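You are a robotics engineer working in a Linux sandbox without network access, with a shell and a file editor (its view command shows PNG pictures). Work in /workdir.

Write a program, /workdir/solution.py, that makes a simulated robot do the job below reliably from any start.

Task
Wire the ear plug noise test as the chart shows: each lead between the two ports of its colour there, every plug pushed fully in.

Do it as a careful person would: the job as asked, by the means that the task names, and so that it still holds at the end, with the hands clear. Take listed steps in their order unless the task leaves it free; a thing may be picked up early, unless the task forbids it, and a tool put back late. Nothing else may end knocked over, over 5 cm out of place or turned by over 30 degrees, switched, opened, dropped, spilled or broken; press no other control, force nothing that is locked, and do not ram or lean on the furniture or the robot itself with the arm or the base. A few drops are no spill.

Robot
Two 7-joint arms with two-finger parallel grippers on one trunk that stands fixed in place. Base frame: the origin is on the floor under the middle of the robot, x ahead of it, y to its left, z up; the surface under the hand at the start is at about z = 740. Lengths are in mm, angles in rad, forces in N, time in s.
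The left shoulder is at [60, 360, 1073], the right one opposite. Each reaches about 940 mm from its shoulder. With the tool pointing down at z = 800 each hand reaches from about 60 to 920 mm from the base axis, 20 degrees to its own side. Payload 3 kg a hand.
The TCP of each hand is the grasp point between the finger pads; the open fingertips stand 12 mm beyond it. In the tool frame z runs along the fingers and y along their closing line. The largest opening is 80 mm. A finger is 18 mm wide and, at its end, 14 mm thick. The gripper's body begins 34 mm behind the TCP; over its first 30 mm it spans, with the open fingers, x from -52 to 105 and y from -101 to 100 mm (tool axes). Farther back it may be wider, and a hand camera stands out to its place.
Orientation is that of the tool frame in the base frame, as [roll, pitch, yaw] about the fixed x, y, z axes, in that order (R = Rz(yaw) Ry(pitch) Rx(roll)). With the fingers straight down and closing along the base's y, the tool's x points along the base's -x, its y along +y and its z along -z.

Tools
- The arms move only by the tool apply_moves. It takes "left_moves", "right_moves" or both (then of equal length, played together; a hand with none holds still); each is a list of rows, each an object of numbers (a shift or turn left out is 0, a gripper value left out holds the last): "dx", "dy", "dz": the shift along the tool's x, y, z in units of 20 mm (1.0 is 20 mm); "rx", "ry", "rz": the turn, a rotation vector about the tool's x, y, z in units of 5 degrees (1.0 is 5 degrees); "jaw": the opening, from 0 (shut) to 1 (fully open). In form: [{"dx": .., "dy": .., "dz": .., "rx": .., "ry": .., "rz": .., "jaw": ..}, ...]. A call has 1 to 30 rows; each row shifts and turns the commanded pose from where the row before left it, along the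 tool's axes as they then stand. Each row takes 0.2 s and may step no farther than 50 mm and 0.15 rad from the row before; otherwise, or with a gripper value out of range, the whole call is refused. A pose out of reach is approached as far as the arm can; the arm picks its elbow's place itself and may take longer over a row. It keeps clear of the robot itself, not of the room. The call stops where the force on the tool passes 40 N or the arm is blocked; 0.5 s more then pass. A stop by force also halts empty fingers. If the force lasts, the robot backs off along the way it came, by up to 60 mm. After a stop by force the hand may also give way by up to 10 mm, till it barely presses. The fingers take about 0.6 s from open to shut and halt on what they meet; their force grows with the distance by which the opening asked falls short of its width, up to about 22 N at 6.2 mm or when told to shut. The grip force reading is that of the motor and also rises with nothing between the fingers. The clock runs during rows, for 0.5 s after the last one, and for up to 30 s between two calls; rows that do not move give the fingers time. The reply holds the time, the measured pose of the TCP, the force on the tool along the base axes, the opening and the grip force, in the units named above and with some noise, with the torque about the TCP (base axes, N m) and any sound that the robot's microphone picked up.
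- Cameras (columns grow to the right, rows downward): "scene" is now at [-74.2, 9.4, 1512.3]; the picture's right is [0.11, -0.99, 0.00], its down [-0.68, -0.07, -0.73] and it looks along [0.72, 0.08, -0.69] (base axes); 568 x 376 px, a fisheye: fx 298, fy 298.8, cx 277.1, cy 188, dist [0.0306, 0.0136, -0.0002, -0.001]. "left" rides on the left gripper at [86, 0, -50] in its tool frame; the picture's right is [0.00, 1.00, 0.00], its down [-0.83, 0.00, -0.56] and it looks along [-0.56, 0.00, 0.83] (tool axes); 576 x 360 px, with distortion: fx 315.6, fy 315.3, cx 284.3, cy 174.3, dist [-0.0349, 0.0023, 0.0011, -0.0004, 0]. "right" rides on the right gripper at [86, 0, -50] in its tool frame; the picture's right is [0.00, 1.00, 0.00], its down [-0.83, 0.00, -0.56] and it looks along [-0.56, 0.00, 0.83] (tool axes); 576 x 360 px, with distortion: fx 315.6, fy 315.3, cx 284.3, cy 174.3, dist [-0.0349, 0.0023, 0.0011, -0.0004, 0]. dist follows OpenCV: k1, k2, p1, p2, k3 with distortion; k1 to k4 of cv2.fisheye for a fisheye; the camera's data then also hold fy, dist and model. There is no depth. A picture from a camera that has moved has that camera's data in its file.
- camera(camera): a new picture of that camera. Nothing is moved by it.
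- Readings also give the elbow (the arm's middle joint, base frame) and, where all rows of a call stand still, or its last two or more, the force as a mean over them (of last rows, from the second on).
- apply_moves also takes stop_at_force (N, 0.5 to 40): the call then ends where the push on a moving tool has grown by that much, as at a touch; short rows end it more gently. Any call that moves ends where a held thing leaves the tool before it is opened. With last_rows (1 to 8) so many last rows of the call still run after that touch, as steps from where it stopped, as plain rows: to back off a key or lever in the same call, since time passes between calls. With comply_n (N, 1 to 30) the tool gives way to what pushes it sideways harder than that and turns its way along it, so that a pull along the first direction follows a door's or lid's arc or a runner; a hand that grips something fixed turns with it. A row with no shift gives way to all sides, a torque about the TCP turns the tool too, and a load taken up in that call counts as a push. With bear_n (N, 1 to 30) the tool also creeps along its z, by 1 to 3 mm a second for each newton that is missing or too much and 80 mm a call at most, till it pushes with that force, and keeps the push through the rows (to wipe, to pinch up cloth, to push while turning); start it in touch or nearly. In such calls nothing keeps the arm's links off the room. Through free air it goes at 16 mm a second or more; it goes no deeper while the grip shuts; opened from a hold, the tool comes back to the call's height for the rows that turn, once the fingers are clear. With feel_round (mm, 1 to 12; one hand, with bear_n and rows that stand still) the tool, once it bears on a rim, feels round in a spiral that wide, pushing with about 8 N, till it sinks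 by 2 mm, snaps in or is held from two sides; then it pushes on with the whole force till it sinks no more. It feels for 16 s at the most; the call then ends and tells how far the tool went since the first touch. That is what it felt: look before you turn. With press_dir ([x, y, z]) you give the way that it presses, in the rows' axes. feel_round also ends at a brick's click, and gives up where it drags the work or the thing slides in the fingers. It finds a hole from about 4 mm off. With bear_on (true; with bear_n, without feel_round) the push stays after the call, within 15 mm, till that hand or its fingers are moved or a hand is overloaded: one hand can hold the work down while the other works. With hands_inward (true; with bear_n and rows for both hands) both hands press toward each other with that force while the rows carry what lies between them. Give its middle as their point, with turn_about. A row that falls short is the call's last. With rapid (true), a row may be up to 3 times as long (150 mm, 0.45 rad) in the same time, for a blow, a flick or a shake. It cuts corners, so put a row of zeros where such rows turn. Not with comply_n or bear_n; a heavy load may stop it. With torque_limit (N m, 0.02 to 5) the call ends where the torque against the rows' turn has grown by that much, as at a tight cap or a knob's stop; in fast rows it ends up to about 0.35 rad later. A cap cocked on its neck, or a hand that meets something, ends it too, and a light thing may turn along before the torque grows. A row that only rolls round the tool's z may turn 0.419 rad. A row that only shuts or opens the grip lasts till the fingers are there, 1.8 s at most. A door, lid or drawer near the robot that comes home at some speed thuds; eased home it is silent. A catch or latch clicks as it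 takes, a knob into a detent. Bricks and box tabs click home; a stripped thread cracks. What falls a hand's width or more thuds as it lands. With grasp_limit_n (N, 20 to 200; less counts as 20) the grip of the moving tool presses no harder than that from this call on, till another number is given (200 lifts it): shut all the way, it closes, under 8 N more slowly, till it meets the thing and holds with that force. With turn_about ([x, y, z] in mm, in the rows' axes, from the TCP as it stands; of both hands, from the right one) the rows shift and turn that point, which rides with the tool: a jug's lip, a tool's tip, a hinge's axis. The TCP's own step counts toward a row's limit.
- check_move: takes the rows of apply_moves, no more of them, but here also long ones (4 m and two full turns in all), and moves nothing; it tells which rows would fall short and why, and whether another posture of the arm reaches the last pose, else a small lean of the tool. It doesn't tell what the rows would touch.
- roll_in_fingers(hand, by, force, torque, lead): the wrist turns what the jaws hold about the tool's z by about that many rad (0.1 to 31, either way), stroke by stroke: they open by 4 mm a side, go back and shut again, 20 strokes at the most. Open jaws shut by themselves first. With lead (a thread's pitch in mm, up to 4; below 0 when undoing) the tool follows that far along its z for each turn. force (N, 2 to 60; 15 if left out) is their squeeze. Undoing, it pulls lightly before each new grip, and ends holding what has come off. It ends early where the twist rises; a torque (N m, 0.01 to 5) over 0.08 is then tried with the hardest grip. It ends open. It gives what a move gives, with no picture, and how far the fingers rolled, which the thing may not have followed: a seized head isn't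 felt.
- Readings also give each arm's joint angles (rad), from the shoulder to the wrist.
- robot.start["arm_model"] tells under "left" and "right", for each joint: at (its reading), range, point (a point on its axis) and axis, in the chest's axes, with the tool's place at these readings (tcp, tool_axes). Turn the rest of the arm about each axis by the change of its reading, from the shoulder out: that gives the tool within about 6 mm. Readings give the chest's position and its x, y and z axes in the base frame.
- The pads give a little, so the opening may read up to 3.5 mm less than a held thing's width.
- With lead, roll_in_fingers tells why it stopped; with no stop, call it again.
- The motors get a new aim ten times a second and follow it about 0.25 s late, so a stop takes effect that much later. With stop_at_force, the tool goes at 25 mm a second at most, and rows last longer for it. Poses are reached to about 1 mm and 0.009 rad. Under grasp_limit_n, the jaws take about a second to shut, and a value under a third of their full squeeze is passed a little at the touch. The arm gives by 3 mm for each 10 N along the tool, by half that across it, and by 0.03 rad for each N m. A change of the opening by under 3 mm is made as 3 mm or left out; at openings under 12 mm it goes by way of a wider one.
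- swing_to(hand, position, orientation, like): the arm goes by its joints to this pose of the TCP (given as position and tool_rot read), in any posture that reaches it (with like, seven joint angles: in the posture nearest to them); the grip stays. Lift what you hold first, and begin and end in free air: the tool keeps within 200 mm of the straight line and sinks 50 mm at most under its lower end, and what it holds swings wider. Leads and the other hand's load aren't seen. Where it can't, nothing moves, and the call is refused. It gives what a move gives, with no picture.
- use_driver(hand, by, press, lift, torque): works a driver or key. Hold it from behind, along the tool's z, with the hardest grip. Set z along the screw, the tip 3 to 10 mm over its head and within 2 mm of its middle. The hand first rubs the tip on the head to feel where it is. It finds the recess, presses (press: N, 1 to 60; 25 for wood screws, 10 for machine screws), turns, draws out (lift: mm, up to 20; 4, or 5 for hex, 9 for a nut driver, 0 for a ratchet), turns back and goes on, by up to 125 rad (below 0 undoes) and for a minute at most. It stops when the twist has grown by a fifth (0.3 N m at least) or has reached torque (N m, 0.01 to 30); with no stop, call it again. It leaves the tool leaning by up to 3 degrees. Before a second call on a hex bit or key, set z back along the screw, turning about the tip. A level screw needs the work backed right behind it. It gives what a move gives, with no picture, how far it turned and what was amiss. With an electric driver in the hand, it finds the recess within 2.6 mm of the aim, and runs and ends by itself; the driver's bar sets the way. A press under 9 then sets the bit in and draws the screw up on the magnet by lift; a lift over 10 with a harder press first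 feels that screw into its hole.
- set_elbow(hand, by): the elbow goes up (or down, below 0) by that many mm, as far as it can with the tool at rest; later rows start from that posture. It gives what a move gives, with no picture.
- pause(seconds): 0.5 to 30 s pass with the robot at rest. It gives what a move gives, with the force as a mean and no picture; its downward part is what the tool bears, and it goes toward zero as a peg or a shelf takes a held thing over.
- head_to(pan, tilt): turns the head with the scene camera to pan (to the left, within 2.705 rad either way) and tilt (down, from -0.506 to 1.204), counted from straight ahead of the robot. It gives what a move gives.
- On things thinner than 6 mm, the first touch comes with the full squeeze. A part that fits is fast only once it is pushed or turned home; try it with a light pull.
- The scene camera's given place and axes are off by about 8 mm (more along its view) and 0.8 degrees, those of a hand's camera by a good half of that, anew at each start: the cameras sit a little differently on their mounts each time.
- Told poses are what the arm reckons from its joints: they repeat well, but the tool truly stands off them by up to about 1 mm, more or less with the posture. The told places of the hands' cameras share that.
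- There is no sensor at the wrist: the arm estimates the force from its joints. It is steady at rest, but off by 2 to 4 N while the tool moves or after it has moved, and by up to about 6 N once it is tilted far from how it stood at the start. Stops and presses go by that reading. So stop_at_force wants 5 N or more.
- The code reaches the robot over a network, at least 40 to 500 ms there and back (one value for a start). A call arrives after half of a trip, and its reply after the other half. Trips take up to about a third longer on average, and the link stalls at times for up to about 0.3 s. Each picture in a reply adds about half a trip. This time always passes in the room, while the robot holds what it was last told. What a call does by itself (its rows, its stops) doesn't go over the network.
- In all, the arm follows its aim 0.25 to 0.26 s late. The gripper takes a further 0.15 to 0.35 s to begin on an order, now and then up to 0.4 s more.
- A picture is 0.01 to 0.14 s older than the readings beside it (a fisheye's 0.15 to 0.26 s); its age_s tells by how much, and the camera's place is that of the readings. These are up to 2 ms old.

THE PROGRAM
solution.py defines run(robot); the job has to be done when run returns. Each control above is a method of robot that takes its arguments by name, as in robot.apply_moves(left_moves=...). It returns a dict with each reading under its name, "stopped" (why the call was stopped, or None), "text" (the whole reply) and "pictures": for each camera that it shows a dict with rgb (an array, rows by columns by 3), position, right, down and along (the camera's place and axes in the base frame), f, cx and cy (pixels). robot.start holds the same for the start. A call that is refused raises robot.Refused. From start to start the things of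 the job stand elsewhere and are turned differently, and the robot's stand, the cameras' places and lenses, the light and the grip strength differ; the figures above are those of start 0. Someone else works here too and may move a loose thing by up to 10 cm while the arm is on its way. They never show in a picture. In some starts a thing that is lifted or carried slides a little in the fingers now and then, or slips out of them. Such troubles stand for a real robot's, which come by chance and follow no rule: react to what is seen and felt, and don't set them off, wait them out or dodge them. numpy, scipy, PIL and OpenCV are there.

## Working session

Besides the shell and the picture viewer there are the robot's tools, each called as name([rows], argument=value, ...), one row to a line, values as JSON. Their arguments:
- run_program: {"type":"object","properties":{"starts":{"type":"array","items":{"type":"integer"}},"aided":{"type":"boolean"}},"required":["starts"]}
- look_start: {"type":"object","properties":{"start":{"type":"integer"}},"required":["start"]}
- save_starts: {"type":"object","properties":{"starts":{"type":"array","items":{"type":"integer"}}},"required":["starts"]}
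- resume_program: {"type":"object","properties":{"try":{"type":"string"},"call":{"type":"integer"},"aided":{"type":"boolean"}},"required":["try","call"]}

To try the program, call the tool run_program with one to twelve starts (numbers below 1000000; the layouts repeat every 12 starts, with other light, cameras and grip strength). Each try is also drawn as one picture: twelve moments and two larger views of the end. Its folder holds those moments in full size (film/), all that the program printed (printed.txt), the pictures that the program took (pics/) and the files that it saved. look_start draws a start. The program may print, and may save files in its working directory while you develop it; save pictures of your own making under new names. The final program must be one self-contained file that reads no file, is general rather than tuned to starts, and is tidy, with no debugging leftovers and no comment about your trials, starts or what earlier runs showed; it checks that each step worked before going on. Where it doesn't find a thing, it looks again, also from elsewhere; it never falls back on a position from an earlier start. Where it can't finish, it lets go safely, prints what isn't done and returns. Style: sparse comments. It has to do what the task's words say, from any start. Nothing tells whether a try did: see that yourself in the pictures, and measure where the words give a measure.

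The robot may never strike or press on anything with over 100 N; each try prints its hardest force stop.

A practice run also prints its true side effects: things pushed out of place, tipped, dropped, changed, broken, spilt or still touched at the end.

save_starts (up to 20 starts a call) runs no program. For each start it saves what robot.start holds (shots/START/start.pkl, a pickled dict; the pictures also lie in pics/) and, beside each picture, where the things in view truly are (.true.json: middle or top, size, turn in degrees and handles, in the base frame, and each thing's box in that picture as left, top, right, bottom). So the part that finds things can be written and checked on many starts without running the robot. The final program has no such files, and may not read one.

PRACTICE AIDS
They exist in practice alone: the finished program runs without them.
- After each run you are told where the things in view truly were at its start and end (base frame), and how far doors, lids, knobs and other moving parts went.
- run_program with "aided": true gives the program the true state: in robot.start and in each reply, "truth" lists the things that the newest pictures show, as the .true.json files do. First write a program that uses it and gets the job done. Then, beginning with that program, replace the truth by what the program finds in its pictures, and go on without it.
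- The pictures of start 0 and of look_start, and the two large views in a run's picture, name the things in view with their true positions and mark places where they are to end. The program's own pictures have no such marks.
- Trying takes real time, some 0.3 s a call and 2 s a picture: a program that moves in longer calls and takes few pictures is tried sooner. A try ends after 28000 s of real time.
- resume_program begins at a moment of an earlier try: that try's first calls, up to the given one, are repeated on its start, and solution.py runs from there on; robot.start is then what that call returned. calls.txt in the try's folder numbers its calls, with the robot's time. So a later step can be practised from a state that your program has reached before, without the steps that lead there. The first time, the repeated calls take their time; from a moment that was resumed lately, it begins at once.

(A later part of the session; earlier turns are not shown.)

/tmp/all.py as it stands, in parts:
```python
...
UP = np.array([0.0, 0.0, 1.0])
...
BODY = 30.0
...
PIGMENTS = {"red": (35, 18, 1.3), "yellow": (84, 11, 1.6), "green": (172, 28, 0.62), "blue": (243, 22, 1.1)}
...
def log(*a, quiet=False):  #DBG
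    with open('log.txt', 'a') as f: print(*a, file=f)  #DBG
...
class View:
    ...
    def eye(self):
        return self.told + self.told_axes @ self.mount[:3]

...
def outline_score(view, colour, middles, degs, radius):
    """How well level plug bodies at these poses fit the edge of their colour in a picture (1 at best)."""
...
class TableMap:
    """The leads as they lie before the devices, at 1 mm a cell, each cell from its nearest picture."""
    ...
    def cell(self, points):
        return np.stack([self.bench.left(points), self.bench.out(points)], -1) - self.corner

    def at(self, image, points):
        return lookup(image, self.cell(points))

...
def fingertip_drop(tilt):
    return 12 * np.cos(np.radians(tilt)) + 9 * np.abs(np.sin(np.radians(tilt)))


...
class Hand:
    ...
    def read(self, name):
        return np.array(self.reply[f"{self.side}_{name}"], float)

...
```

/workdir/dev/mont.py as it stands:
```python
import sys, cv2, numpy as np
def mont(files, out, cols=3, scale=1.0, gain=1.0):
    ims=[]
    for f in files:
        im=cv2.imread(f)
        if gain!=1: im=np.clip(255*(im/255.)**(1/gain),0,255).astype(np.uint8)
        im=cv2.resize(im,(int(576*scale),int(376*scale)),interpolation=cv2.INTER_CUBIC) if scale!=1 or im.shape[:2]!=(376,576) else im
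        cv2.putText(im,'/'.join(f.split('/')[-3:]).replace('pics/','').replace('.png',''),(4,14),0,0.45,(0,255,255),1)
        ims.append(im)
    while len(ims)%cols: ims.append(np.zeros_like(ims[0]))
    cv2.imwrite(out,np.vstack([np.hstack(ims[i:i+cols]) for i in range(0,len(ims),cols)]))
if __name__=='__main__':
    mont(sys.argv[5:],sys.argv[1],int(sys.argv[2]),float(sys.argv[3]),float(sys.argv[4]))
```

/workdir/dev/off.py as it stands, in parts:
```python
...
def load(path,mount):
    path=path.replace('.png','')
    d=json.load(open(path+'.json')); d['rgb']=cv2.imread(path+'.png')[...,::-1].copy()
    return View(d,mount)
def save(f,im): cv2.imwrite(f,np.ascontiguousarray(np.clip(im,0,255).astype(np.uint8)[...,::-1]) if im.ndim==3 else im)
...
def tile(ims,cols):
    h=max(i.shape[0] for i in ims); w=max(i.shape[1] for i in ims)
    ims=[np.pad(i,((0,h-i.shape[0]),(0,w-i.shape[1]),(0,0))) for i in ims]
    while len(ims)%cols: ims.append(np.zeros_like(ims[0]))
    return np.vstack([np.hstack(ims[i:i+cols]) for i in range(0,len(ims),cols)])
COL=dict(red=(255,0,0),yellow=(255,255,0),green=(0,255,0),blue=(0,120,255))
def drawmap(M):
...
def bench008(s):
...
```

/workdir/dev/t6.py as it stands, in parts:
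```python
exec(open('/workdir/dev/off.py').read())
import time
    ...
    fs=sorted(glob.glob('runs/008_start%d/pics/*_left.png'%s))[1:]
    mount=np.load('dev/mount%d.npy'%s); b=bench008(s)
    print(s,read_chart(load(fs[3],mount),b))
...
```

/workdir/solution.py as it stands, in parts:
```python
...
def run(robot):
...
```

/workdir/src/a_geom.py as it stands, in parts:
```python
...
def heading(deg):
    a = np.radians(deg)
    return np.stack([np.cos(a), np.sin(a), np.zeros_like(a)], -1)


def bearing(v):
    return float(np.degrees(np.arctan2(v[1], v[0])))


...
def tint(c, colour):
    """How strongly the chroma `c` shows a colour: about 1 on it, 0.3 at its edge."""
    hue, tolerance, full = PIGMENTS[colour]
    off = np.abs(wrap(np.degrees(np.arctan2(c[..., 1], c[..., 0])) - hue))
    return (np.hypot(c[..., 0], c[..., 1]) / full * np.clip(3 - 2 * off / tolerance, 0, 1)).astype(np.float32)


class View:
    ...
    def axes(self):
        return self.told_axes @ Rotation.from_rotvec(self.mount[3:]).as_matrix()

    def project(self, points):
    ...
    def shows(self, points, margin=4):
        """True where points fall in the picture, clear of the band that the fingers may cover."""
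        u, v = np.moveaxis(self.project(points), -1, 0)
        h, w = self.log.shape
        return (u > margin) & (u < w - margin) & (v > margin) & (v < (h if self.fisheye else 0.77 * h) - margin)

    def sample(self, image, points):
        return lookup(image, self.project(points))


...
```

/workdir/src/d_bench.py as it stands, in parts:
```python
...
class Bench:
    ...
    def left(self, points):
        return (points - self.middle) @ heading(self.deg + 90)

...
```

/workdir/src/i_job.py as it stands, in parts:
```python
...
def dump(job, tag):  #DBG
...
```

resume_program(try="013_start5", call=364)

```text
start 5: the program ran to its end; ended at 483 s after 6 calls; force stops 2, the hardest at 40 N; side effects: red lead a is still touched; picture: runs/014_start5/film.png
truly, at the start (base frame, mm): yellow lead middle [578.0, 261.0, 743.0]; yellow plug middle [754.0, 411.0, 746.0], turned -51.0 degrees; yellow plug middle [416.0, 95.0, 746.0], turned 134.0 degrees; blue lead middle [620.0, 146.0, 743.0]; blue plug middle [792.0, 312.0, 747.0], turned 134.0 degrees; blue plug middle [448.0, -23.0, 747.0], turned -45.0 degrees; red lead middle [550.0, 137.0, 743.0]; red plug middle [715.0, 312.0, 747.0], turned 133.0 degrees; red plug middle [386.0, -37.0, 747.0], turned -20.0 degrees; green lead middle [466.0, 190.0, 743.0]; green plug middle [617.0, 363.0, 746.0], turned -41.0 degrees; green plug middle [318.0, 14.0, 746.0], turned 140.0 degrees; battery pack middle [497.0, -120.0, 784.0], turned -130.0 degrees; level meter middle [638.0, 5.0, 799.0], turned -135.0 degrees; wiring chart middle [775.0, -24.0, 934.0], turned -135.0 degrees
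truly, at the end (base frame, mm): yellow lead middle [672.0, 272.0, 758.0]; yellow plug middle [845.0, 293.0, 780.0], turned 37.0 degrees; yellow plug middle [646.0, 107.0, 780.0], turned -149.0 degrees; blue lead middle [397.0, 190.0, 650.0]; blue plug middle [528.0, 110.0, 748.0], turned -113.0 degrees; blue plug middle [373.0, 208.0, 429.0], turned 22.0 degrees; red lead middle [526.0, 205.0, 771.0]; red plug middle [655.0, 260.0, 825.0], turned 55.0 degrees; red plug middle [579.0, 28.0, 780.0], turned 45.0 degrees; green lead middle [442.0, 61.0, 758.0]; green plug middle [535.0, -2.0, 780.0], turned 50.0 degrees; green plug middle [445.0, -77.0, 780.0], turned 50.0 degrees; test ear block middle [774.0, 152.0, 787.0], turned -139.0 degrees; tone speaker middle [888.0, 247.0, 816.0], turned -137.0 degrees; level meter middle [639.0, 5.0, 799.0], turned -135.0 degrees; wiring chart middle [775.0, -24.0, 934.0], turned -135.0 degrees
clock: 481.0
left_position: [637.3, 274.2, 833.2]
left_tool_rot: [3.123, 0.527, 2.487]
left_contact_force: [-0.1, 0.3, 0.9]
left_ft_torque: [0.03, -0.02, 0.12]
left_opening: 13.8
left_grip_force: 36.5
left_joint angles: [-2.85, -0.677, 2.691, 1.977, -1.656, -0.576, 1.159]
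left_elbow: [314.8, 321.0, 1272.8]
left hand out of reach, approached as far as the arm can: row 16 (row 16: joint 1, 6 at its end (1 is at the shoulder); short by 1.0 mm and 0.07 rad)
right_position: [220.0, -380.2, 1180.2]
right_tool_rot: [-3.142, -0.002, -3.141]
right_contact_force: [-0.3, 1.4, 1.1]
right_ft_torque: [-0.03, -0.09, -0.01]
right_opening: 80.0
right_grip_force: 0.1
right_joint angles: [0.351, -1.37, -0.204, 2.686, -0.204, 1.819, 0.258]
right_elbow: [-210.0, -475.9, 1215.2]
left joints allow a turn about the tool's z of: [4.712, -0.873]
chest position: [0.0, -0.0, 1073.0]
chest axes: [[1.0, 0.0, 0.0], [0.0, 1.0, 0.0001], [0.0, -0.0001, 1.0]]
head pan, tilt: [0.199, 0.798]
stops so far: 2, the hardest at 40 N
every row is in reach
every row is in reach
every row is in reach
left hand would fall short: row 1 (row 1: joint 1, 6 at its end (1 is at the shoulder); short by 52.0 mm and 0.017 rad; another posture of the arm reaches the last pose)
clock: 482.7
left_position: [637.4, 274.1, 833.2]
left_tool_rot: [3.122, 0.527, 2.489]
left_contact_force: [-0.1, 0.3, 0.8]
left_ft_torque: [0.05, -0.02, 0.12]
left_opening: 13.8
left_grip_force: 37.0
left_joint angles: [-2.848, -0.677, 2.691, 1.979, -1.655, -0.574, 1.159]
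left_elbow: [314.8, 321.0, 1272.8]
left hand out of reach, approached as far as the arm can: row 1
right_position: [220.0, -380.2, 1180.2]
right_tool_rot: [-3.142, -0.002, -3.141]
right_contact_force: [-0.2, 1.5, 1.2]
right_ft_torque: [-0.03, -0.06, -0.04]
right_opening: 80.0
right_grip_force: 0.0
right_joint angles: [0.351, -1.37, -0.204, 2.686, -0.204, 1.819, 0.258]
right_elbow: [-210.0, -475.9, 1215.2]
chest position: [0.0, 0.1, 1073.0]
chest axes: [[1.0, 0.0, 0.0], [0.0, 1.0, 0.0], [0.0, 0.0, 1.0]]
head pan, tilt: [0.199, 0.798]
stops so far: 2, the hardest at 40 N
every row is in reach
```

```bash
cd /workdir && cat dev/t6.py | head -40; cat > dev/t7.py <<'EOF'
exec(open('dev/off.py').read())
ims=[]
for s in range(12):
    b=bench008(s); mount=np.load('dev/mount%d.npy'%s)
    fs=sorted(glob.glob('runs/008_start%d/pics/*left.png'%s))
    V=[load(f,mount) for f in fs]
    V=[v for v in V if v.eye[2]>980 and v.axes[2,2]<-0.85][:4]
    M=TableMap(V,b); im=drawmap(M)
    for so in b.sockets: cv2.circle(im,tuple(int(x) for x in M.cell(so.place)),5,COL[so.colour],-1)
    cv2.putText(im,str(s),(130,60),0,1.2,(255,0,255),2)
    ims.append(cv2.resize(im[20:330,110:960],None,fx=.8,fy=.8,interpolation=cv2.INTER_AREA))
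    pickle.dump((b,[f for f in fs]),open('/tmp/b%d.pkl'%s,'wb')) if 0 else None
save('/tmp/m.png',tile(ims,2))
EOF
python3 dev/t7.py
```

```text
exec(open('/workdir/dev/off.py').read())
import time
log=lambda *a,**k: print(*a)
out=[]
for s in range(12):
    fs=sorted(glob.glob('runs/008_start%d/pics/*_left.png'%s))[1:]
    mount=np.load('dev/mount%d.npy'%s); b=bench008(s)
    print(s,read_chart(load(fs[3],mount),b))
    M=TableMap([load(f,mount) for f in fs[:3]],b); im=drawmap(M)
    cells=np.argwhere(M.gap()==0)[:,::-1]+M.corner; lim=(cells.min(0),cells.max(0))
    I=lambda p: tuple(int(round(x)) for x in M.cell(p))
    line=''; t=time.time()
    for p in M.plugs:
        g=plan_grip(M,p)
        if g is not None: line+=' %s:grip'%p.colour[0]; cv2.circle(im,I(g.place),8,(255,255,255),2); continue
        pi=plan_pinch(M,p,[])
        if pi is None: line+=' %s:NONE'%p.colour[0]; continue
        line+=' %s:(%.1f L%d o%d t%d %s)'%(p.colour[0],pi.cost,pi.overhang,pi.opening,pi.pose.tilt,'F' if pi.forward else 'B')
        cv2.line(im,I(pi.pose.place+heading(pi.pose.deg+90)*(pi.opening/2+14)),I(pi.pose.place-heading(pi.pose.deg+90)*(pi.opening/2+14)),(255,0,255),2)
        log=lambda *a,**k: None
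        l=plan_lay(M,p,pi,b.pair(p.colour)[0],lim)
        if l is None: line+='nolay'; continue
        d=l.deg+(0 if pi.forward else 180)
        cv2.arrowedLine(im,I(l.place),I(l.place+heading(d)*(pi.overhang+40+b.pair(p.colour)[0].kind.pin)),COL[p.colour],1)
        cv2.circle(im,I(l.place+heading(d)*(pi.overhang+TAIL)),5,COL[p.colour],1)
    print('   ',line,'%.1f'%(time.time()-t))
    out.append(im[20:300,100:980])
save('dev/m1.png',tile(out,2))
```

View /tmp/m.png

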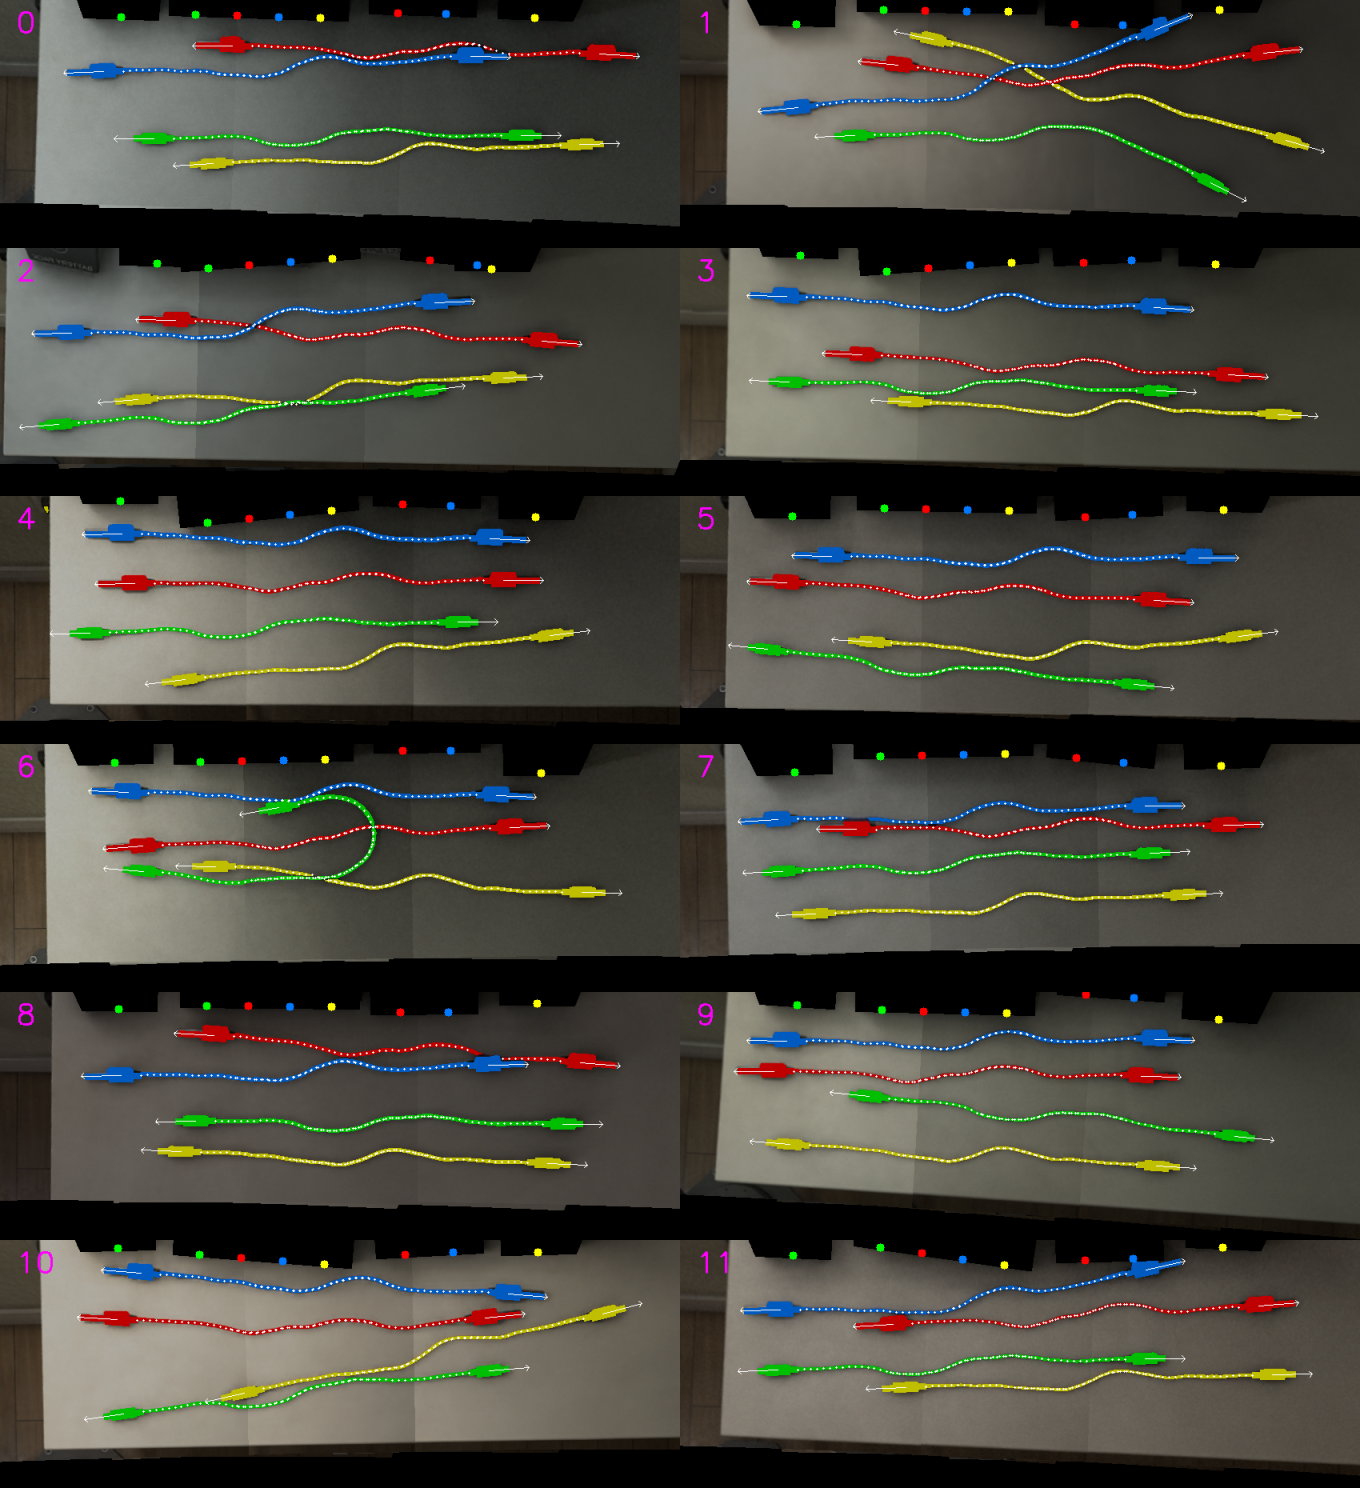

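```bash
cd /workdir && ls runs/013_start5/pics | grep png | sed -n '30,36p' | tr '\n' ' '; grep -n "picture\|grip\|ring off" runs/013_start5/log.txt | grep -A3 "grip" | cut -c1-40 | tr '\n' ' ' | tr -s ' '; P=runs/013_start5/pics; ls $P | grep -c png
```

```text
106_left.png 113_left.png 116_left.png 118_left.png 127_left.png 138_left.png 141_left.png 110: grip yellow Pose(place=array([742. 120: picture 32 left mount [-2.07560002 122: picture 33 left mount [-2.07560002 123: ring off left 0.17 up 0.56 like 0. -- 182: grip yellow Pose(place=array([515. 192: picture 44 left mount [-2.07560002 194: picture 45 left mount [-2.07560002 195: ring off left 0.20 up 0.49 like 0. -- 218: grip red Pose(place=array([493.5, 229: picture 51 left mount [-2.07560002 231: picture 52 left mount [-2.07560002 232: ring off left 0.17 up -0.10 like 0 -- 254: grip green Pose(place=array([609.6 265: picture 58 left mount [-2.07560002 268: picture 59 left mount [-2.07560002 269: ring off left -0.32 up 0.29 like 0 -- 294: grip green Pose(place=array([330.6 305: picture 65 left mount [-2.07560002 307: picture 66 left mount [-2.07560002 308: ring off left -0.02 up 0.18 like 0 -- 392: grip red Pose(place=array([664.8, 404: picture 82 left mount [-2.07560002 409: picture 83 left mount [-2.07560002 86
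```

```bash
cd /workdir && python3 - <<'EOF'
import glob,subprocess
fs=sorted(glob.glob('runs/013_start5/pics/*.png'))
fs=[f for f in fs if not f.split('/')[-1].startswith('000')]
print(len(fs))
sel=[fs[i-1] for i in (32,33,34,44,45,46,51,52,53,58,59,60)]
subprocess.run(['python3','dev/mont.py','/tmp/m.png','3','0.95','1.4']+sel)
EOF
```

```text
83
```

View /tmp/m.png

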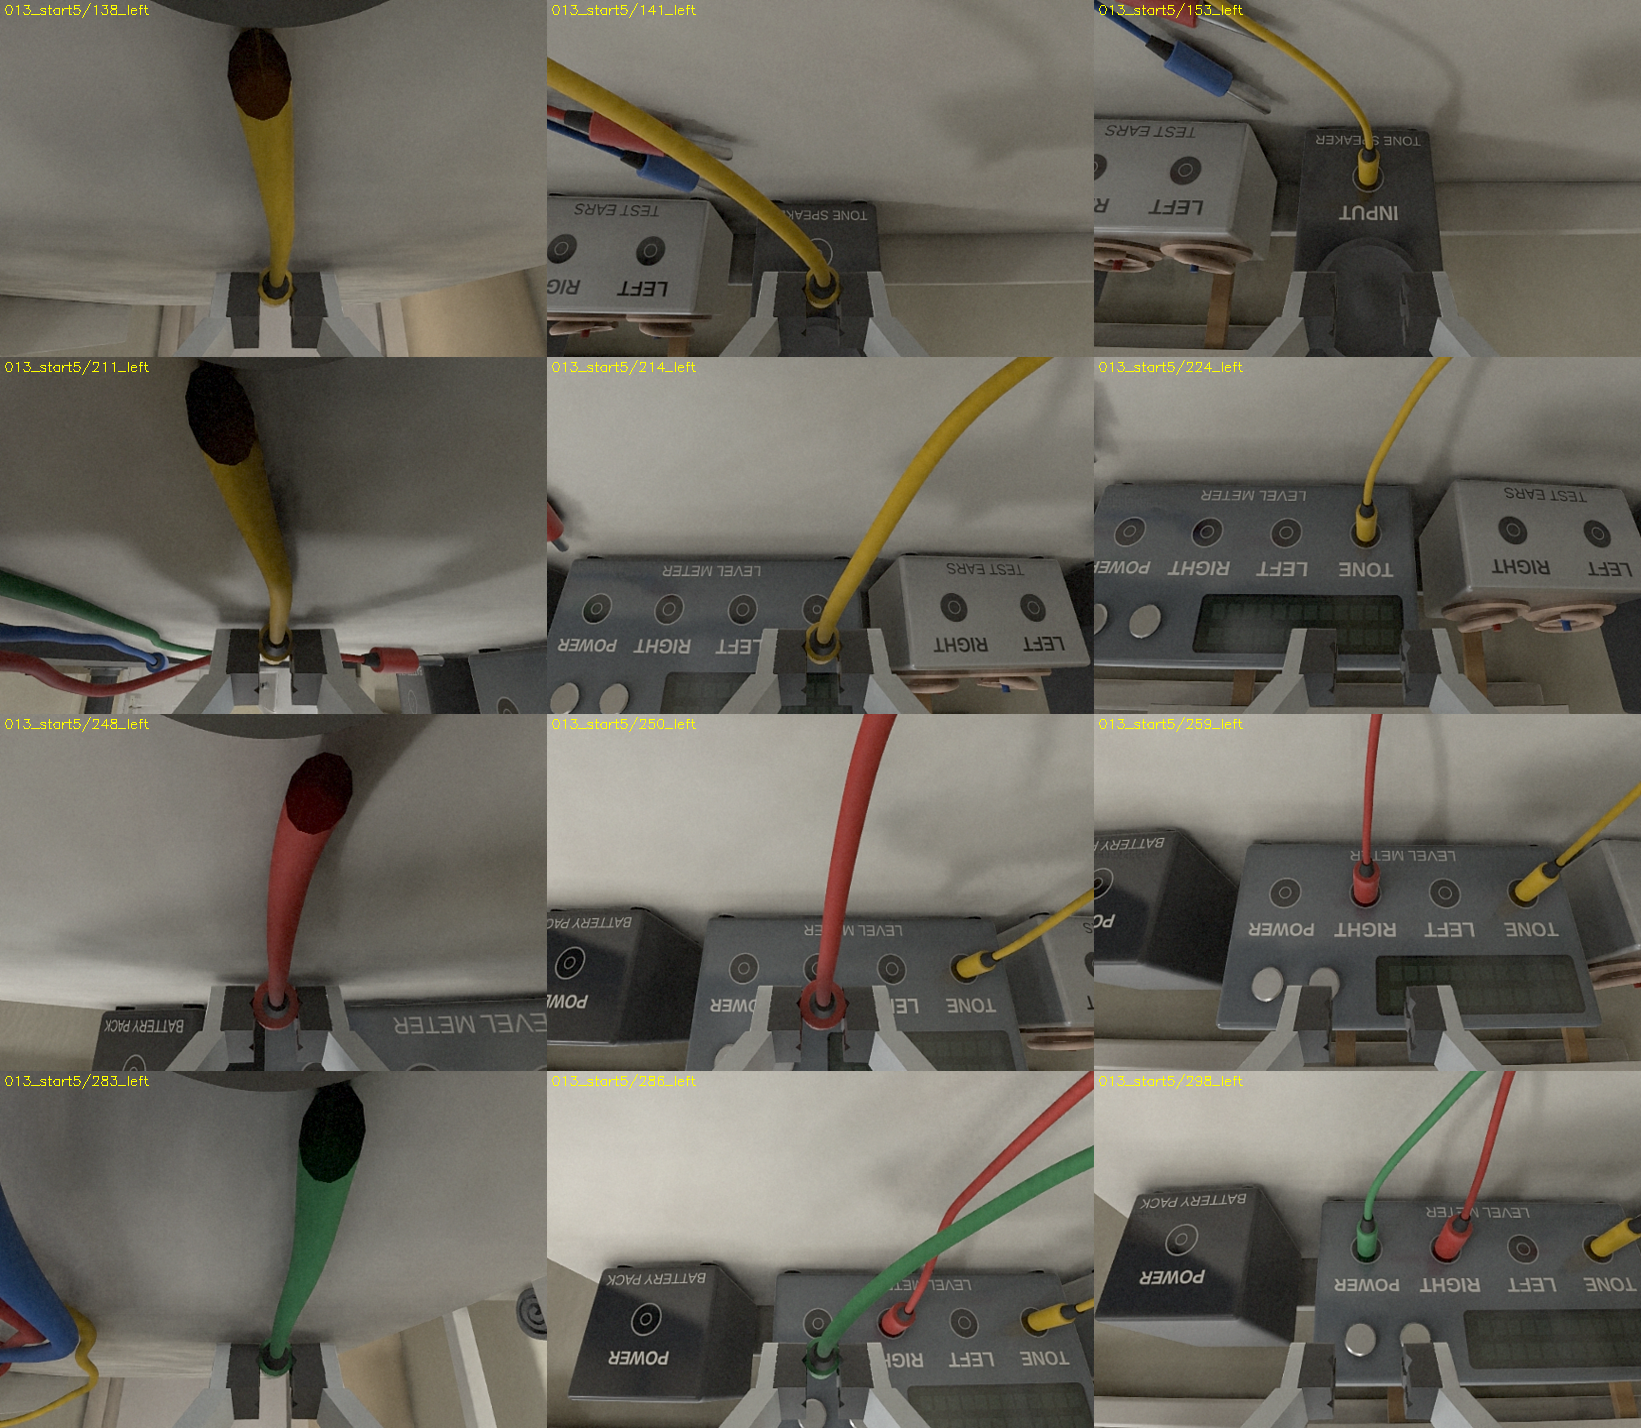

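```bash
cd /workdir && cat > dev/t8.py <<'EOF'
exec(open('dev/off.py').read())
mount=np.array([-2.0756000259334892, 0.6628692673236218, -6.166647281158304, 0.004438798350077448, 0.011016690107386259, -0.005744071852385632])
fs=[f for f in sorted(glob.glob('runs/013_start5/pics/*.png')) if not f.split('/')[-1].startswith('000')]
def rear_face(view, colour, guess, deg, radius):
    arc = np.radians(np.arange(-40, 221, 10))
    spokes = np.outer(np.cos(arc), heading(deg + 90)) + np.outer(np.sin(arc), UP)
    steps = np.array([0.25, 0.6, 1.1])
    rim = spokes[:, None] * (radius + np.concatenate([-steps, steps]))[:, None]
    axes = np.array([2 * heading(deg), 0.3 * heading(deg + 90), UP])
    grid = np.array(list(product(range(-4, 5), repeat=3))) @ axes
    for scale in (1.0, 0.3, 0.1):
        centres = guess + scale * grid
        cover = np.clip(tint(view.sample(view.chroma, centres[:, None, None] + rim), colour) / 0.6, 0, 1)
        scores = (cover[..., :3] - cover[..., 3:]).mean((1, 2))
        guess = centres[scores.argmax()]
    return guess, scores.max()
ims=[]
for (a,b),colour,r in (((32,33),'yellow',6),((44,45),'yellow',6),((51,52),'red',7.5),((58,59),'green',6),((65,66),'green',6),((82,83),'red',7.5)):
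    for i in (a,b):
        v=load(fs[i-1],mount)
        y=v.told_axes[:,0]; deg=bearing(np.cross(y,UP))
        A=v.told_axes; z=0.56*-A[:,1]+0.83*A[:,2]; z/=np.linalg.norm(z); x=np.cross(y,z)
        tcp=v.told-86*x+50*z
        g=tcp-3*heading(deg)-(fingertip_drop(31)-r)*UP
        c,s=rear_face(v,colour,g,deg,r); o=c-g
        print(i,colour,'ax %.1f lat %.2f up %.2f score %.2f  z %.2f tcp'%(o@heading(deg),o@heading(deg+90),o[2],s,c[2]-r),tcp)
        t=np.linspace(0,6.28,24); P=v.project(c+r*(np.outer(np.cos(t),heading(deg+90))+np.outer(np.sin(t),UP)))
        im=cv2.resize(np.clip(255*(v.rgb[240:350,235:345]/255)**.6,0,255).astype(np.uint8),None,fx=2.4,fy=2.4,interpolation=cv2.INTER_CUBIC)
        for p in P: cv2.circle(im,(int((p[0]-235+.5)*2.4),int((p[1]-240+.5)*2.4)),1,(255,0,255),-1)
        ims.append(im)
save('/tmp/m.png',tile(ims,6))
b=bench008(5)
for d,(f,deg) in zip(b.devices,(([848.9,285,780.3],-45.6),([740.1,190,780.1],-49.2),([599.5,43.7,780.3],-45),([454.6,-84.2,780.4],-40.1))): d.face=np.array(f); d.deg=deg
import time
L=open('runs/013_start5/log.txt').read().split('MAP map19_survey')[0]; n=int(re.findall(r'picture (\d+)',L)[-1])
V=[load(fs[i-1],mount) for i in (n-2,n-1,n)]
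for so in b.sockets:
    out=[]
    for v in V:
        if not v.shows(so.out(15),15): continue
        pr,la=(g.ravel() for g in np.meshgrid(np.arange(-10,so.kind.pin,.5),np.arange(-3,3.1,.5)))
        M=so.place-np.outer(BODY/2+pr,heading(so.device.deg))+np.outer(la,heading(so.device.deg+90))
        sc=outline_score(v,so.colour,M,np.full(len(M),so.device.deg),so.kind.radius); i=sc.argmax()
        out.append('(%.1f %.1f %.2f d%d)'%(pr[i],la[i],sc[i],np.linalg.norm(v.eye-so.place)))
    print(so.name,*out)
M=None
for s in range(12):
    b=bench008(s); m=np.load('dev/mount%d.npy'%s); F=sorted(glob.glob('runs/008_start%d/pics/*_left.png'%s))[1:4]
    M=TableMap([load(f,m) for f in F],b); res=[]
    for low in PIGMENTS:
        pts=np.vstack([p.cable[:-1]+f*np.diff(p.cable,axis=0) for p in M.plugs if p.colour==low for f in (0,.25,.5,.75)])
        for top in PIGMENTS:
            if top!=low:
                n=(M.at(M.tints[top],pts)>np.maximum(M.at(M.tints[low],pts),.25)).sum()
                if n: res.append('%s/%s %d'%(top,low,n))
    print(s,res)
EOF
python3 dev/t8.py
```

```text
32 yellow ax -1.4 lat 0.87 up 0.80 score 0.76  z 741.66 tcp [741.3 404.1 755.8]
33 yellow ax -2.8 lat 0.75 up 1.00 score 0.69  z 805.23 tcp [772.9 361.6 819.1]
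44 yellow ax 3.0 lat 0.93 up 0.30 score 0.65  z 741.13 tcp [516.  170.8 755.8]
45 yellow ax 1.2 lat 0.87 up 0.60 score 0.74  z 805.66 tcp [578.4 175.3 820. ]
51 red ax -2.4 lat 0.84 up 0.40 score 0.78  z 740.97 tcp [492.4  51.6 755.5]
52 red ax -1.4 lat 0.87 up 0.50 score 0.81  z 804.26 tcp [504.7 101.4 818.7]
58 green ax 2.4 lat 0.93 up 0.70 score 0.74  z 741.34 tcp [608.2 353.  755.6]
59 green ax 1.4 lat 0.78 up 0.80 score 0.67  z 805.86 tcp [468.2  64.1 820. ]
65 green ax 1.4 lat 0.84 up 0.40 score 0.75  z 740.83 tcp [330.3  33.3 755.4]
66 green ax -3.0 lat 0.63 up 1.10 score 0.61  z 805.43 tcp [371.6 -15.5 819.2]
82 red ax -2.2 lat 0.75 up 0.60 score 0.77  z 741.33 tcp [663.9 348.3 755.7]
83 red ax 0.2 lat 1.08 up 0.60 score 0.77  z 817.78 tcp [635.9 269.2 832.1]
speaker INPUT (-6.0 1.5 0.57 d399) (-6.0 2.0 0.59 d481)
test ears LEFT (-9.0 -3.0 0.01 d397) (7.5 2.0 0.00 d424)
test ears RIGHT (-2.0 -0.5 0.00 d409) (0.0 0.5 0.01 d403) (24.0 0.5 0.00 d506)
level meter TONE (-2.0 0.0 0.71 d450) (-3.5 0.0 0.68 d395) (-3.0 0.0 0.69 d456)
level meter LEFT (5.0 -3.0 0.02 d478) (10.5 3.0 0.02 d398) (9.0 0.0 0.02 d433)
level meter RIGHT (-2.0 0.5 0.76 d509) (-3.0 0.5 0.70 d408) (-3.0 0.0 0.70 d415)
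level meter POWER (-4.0 0.0 0.73 d424) (-4.5 0.0 0.64 d404)
battery pack POWER (-4.5 0.0 0.65 d472) (-5.0 -0.5 0.57 d394)
0 []
1 ['blue/red 3', 'red/yellow 14', 'blue/yellow 7']
2 ['blue/red 4', 'green/yellow 16']
3 []
4 []
5 []
6 ['green/red 6', 'green/yellow 10', 'green/blue 18']
7 []
8 []
9 []
10 []
11 []
```

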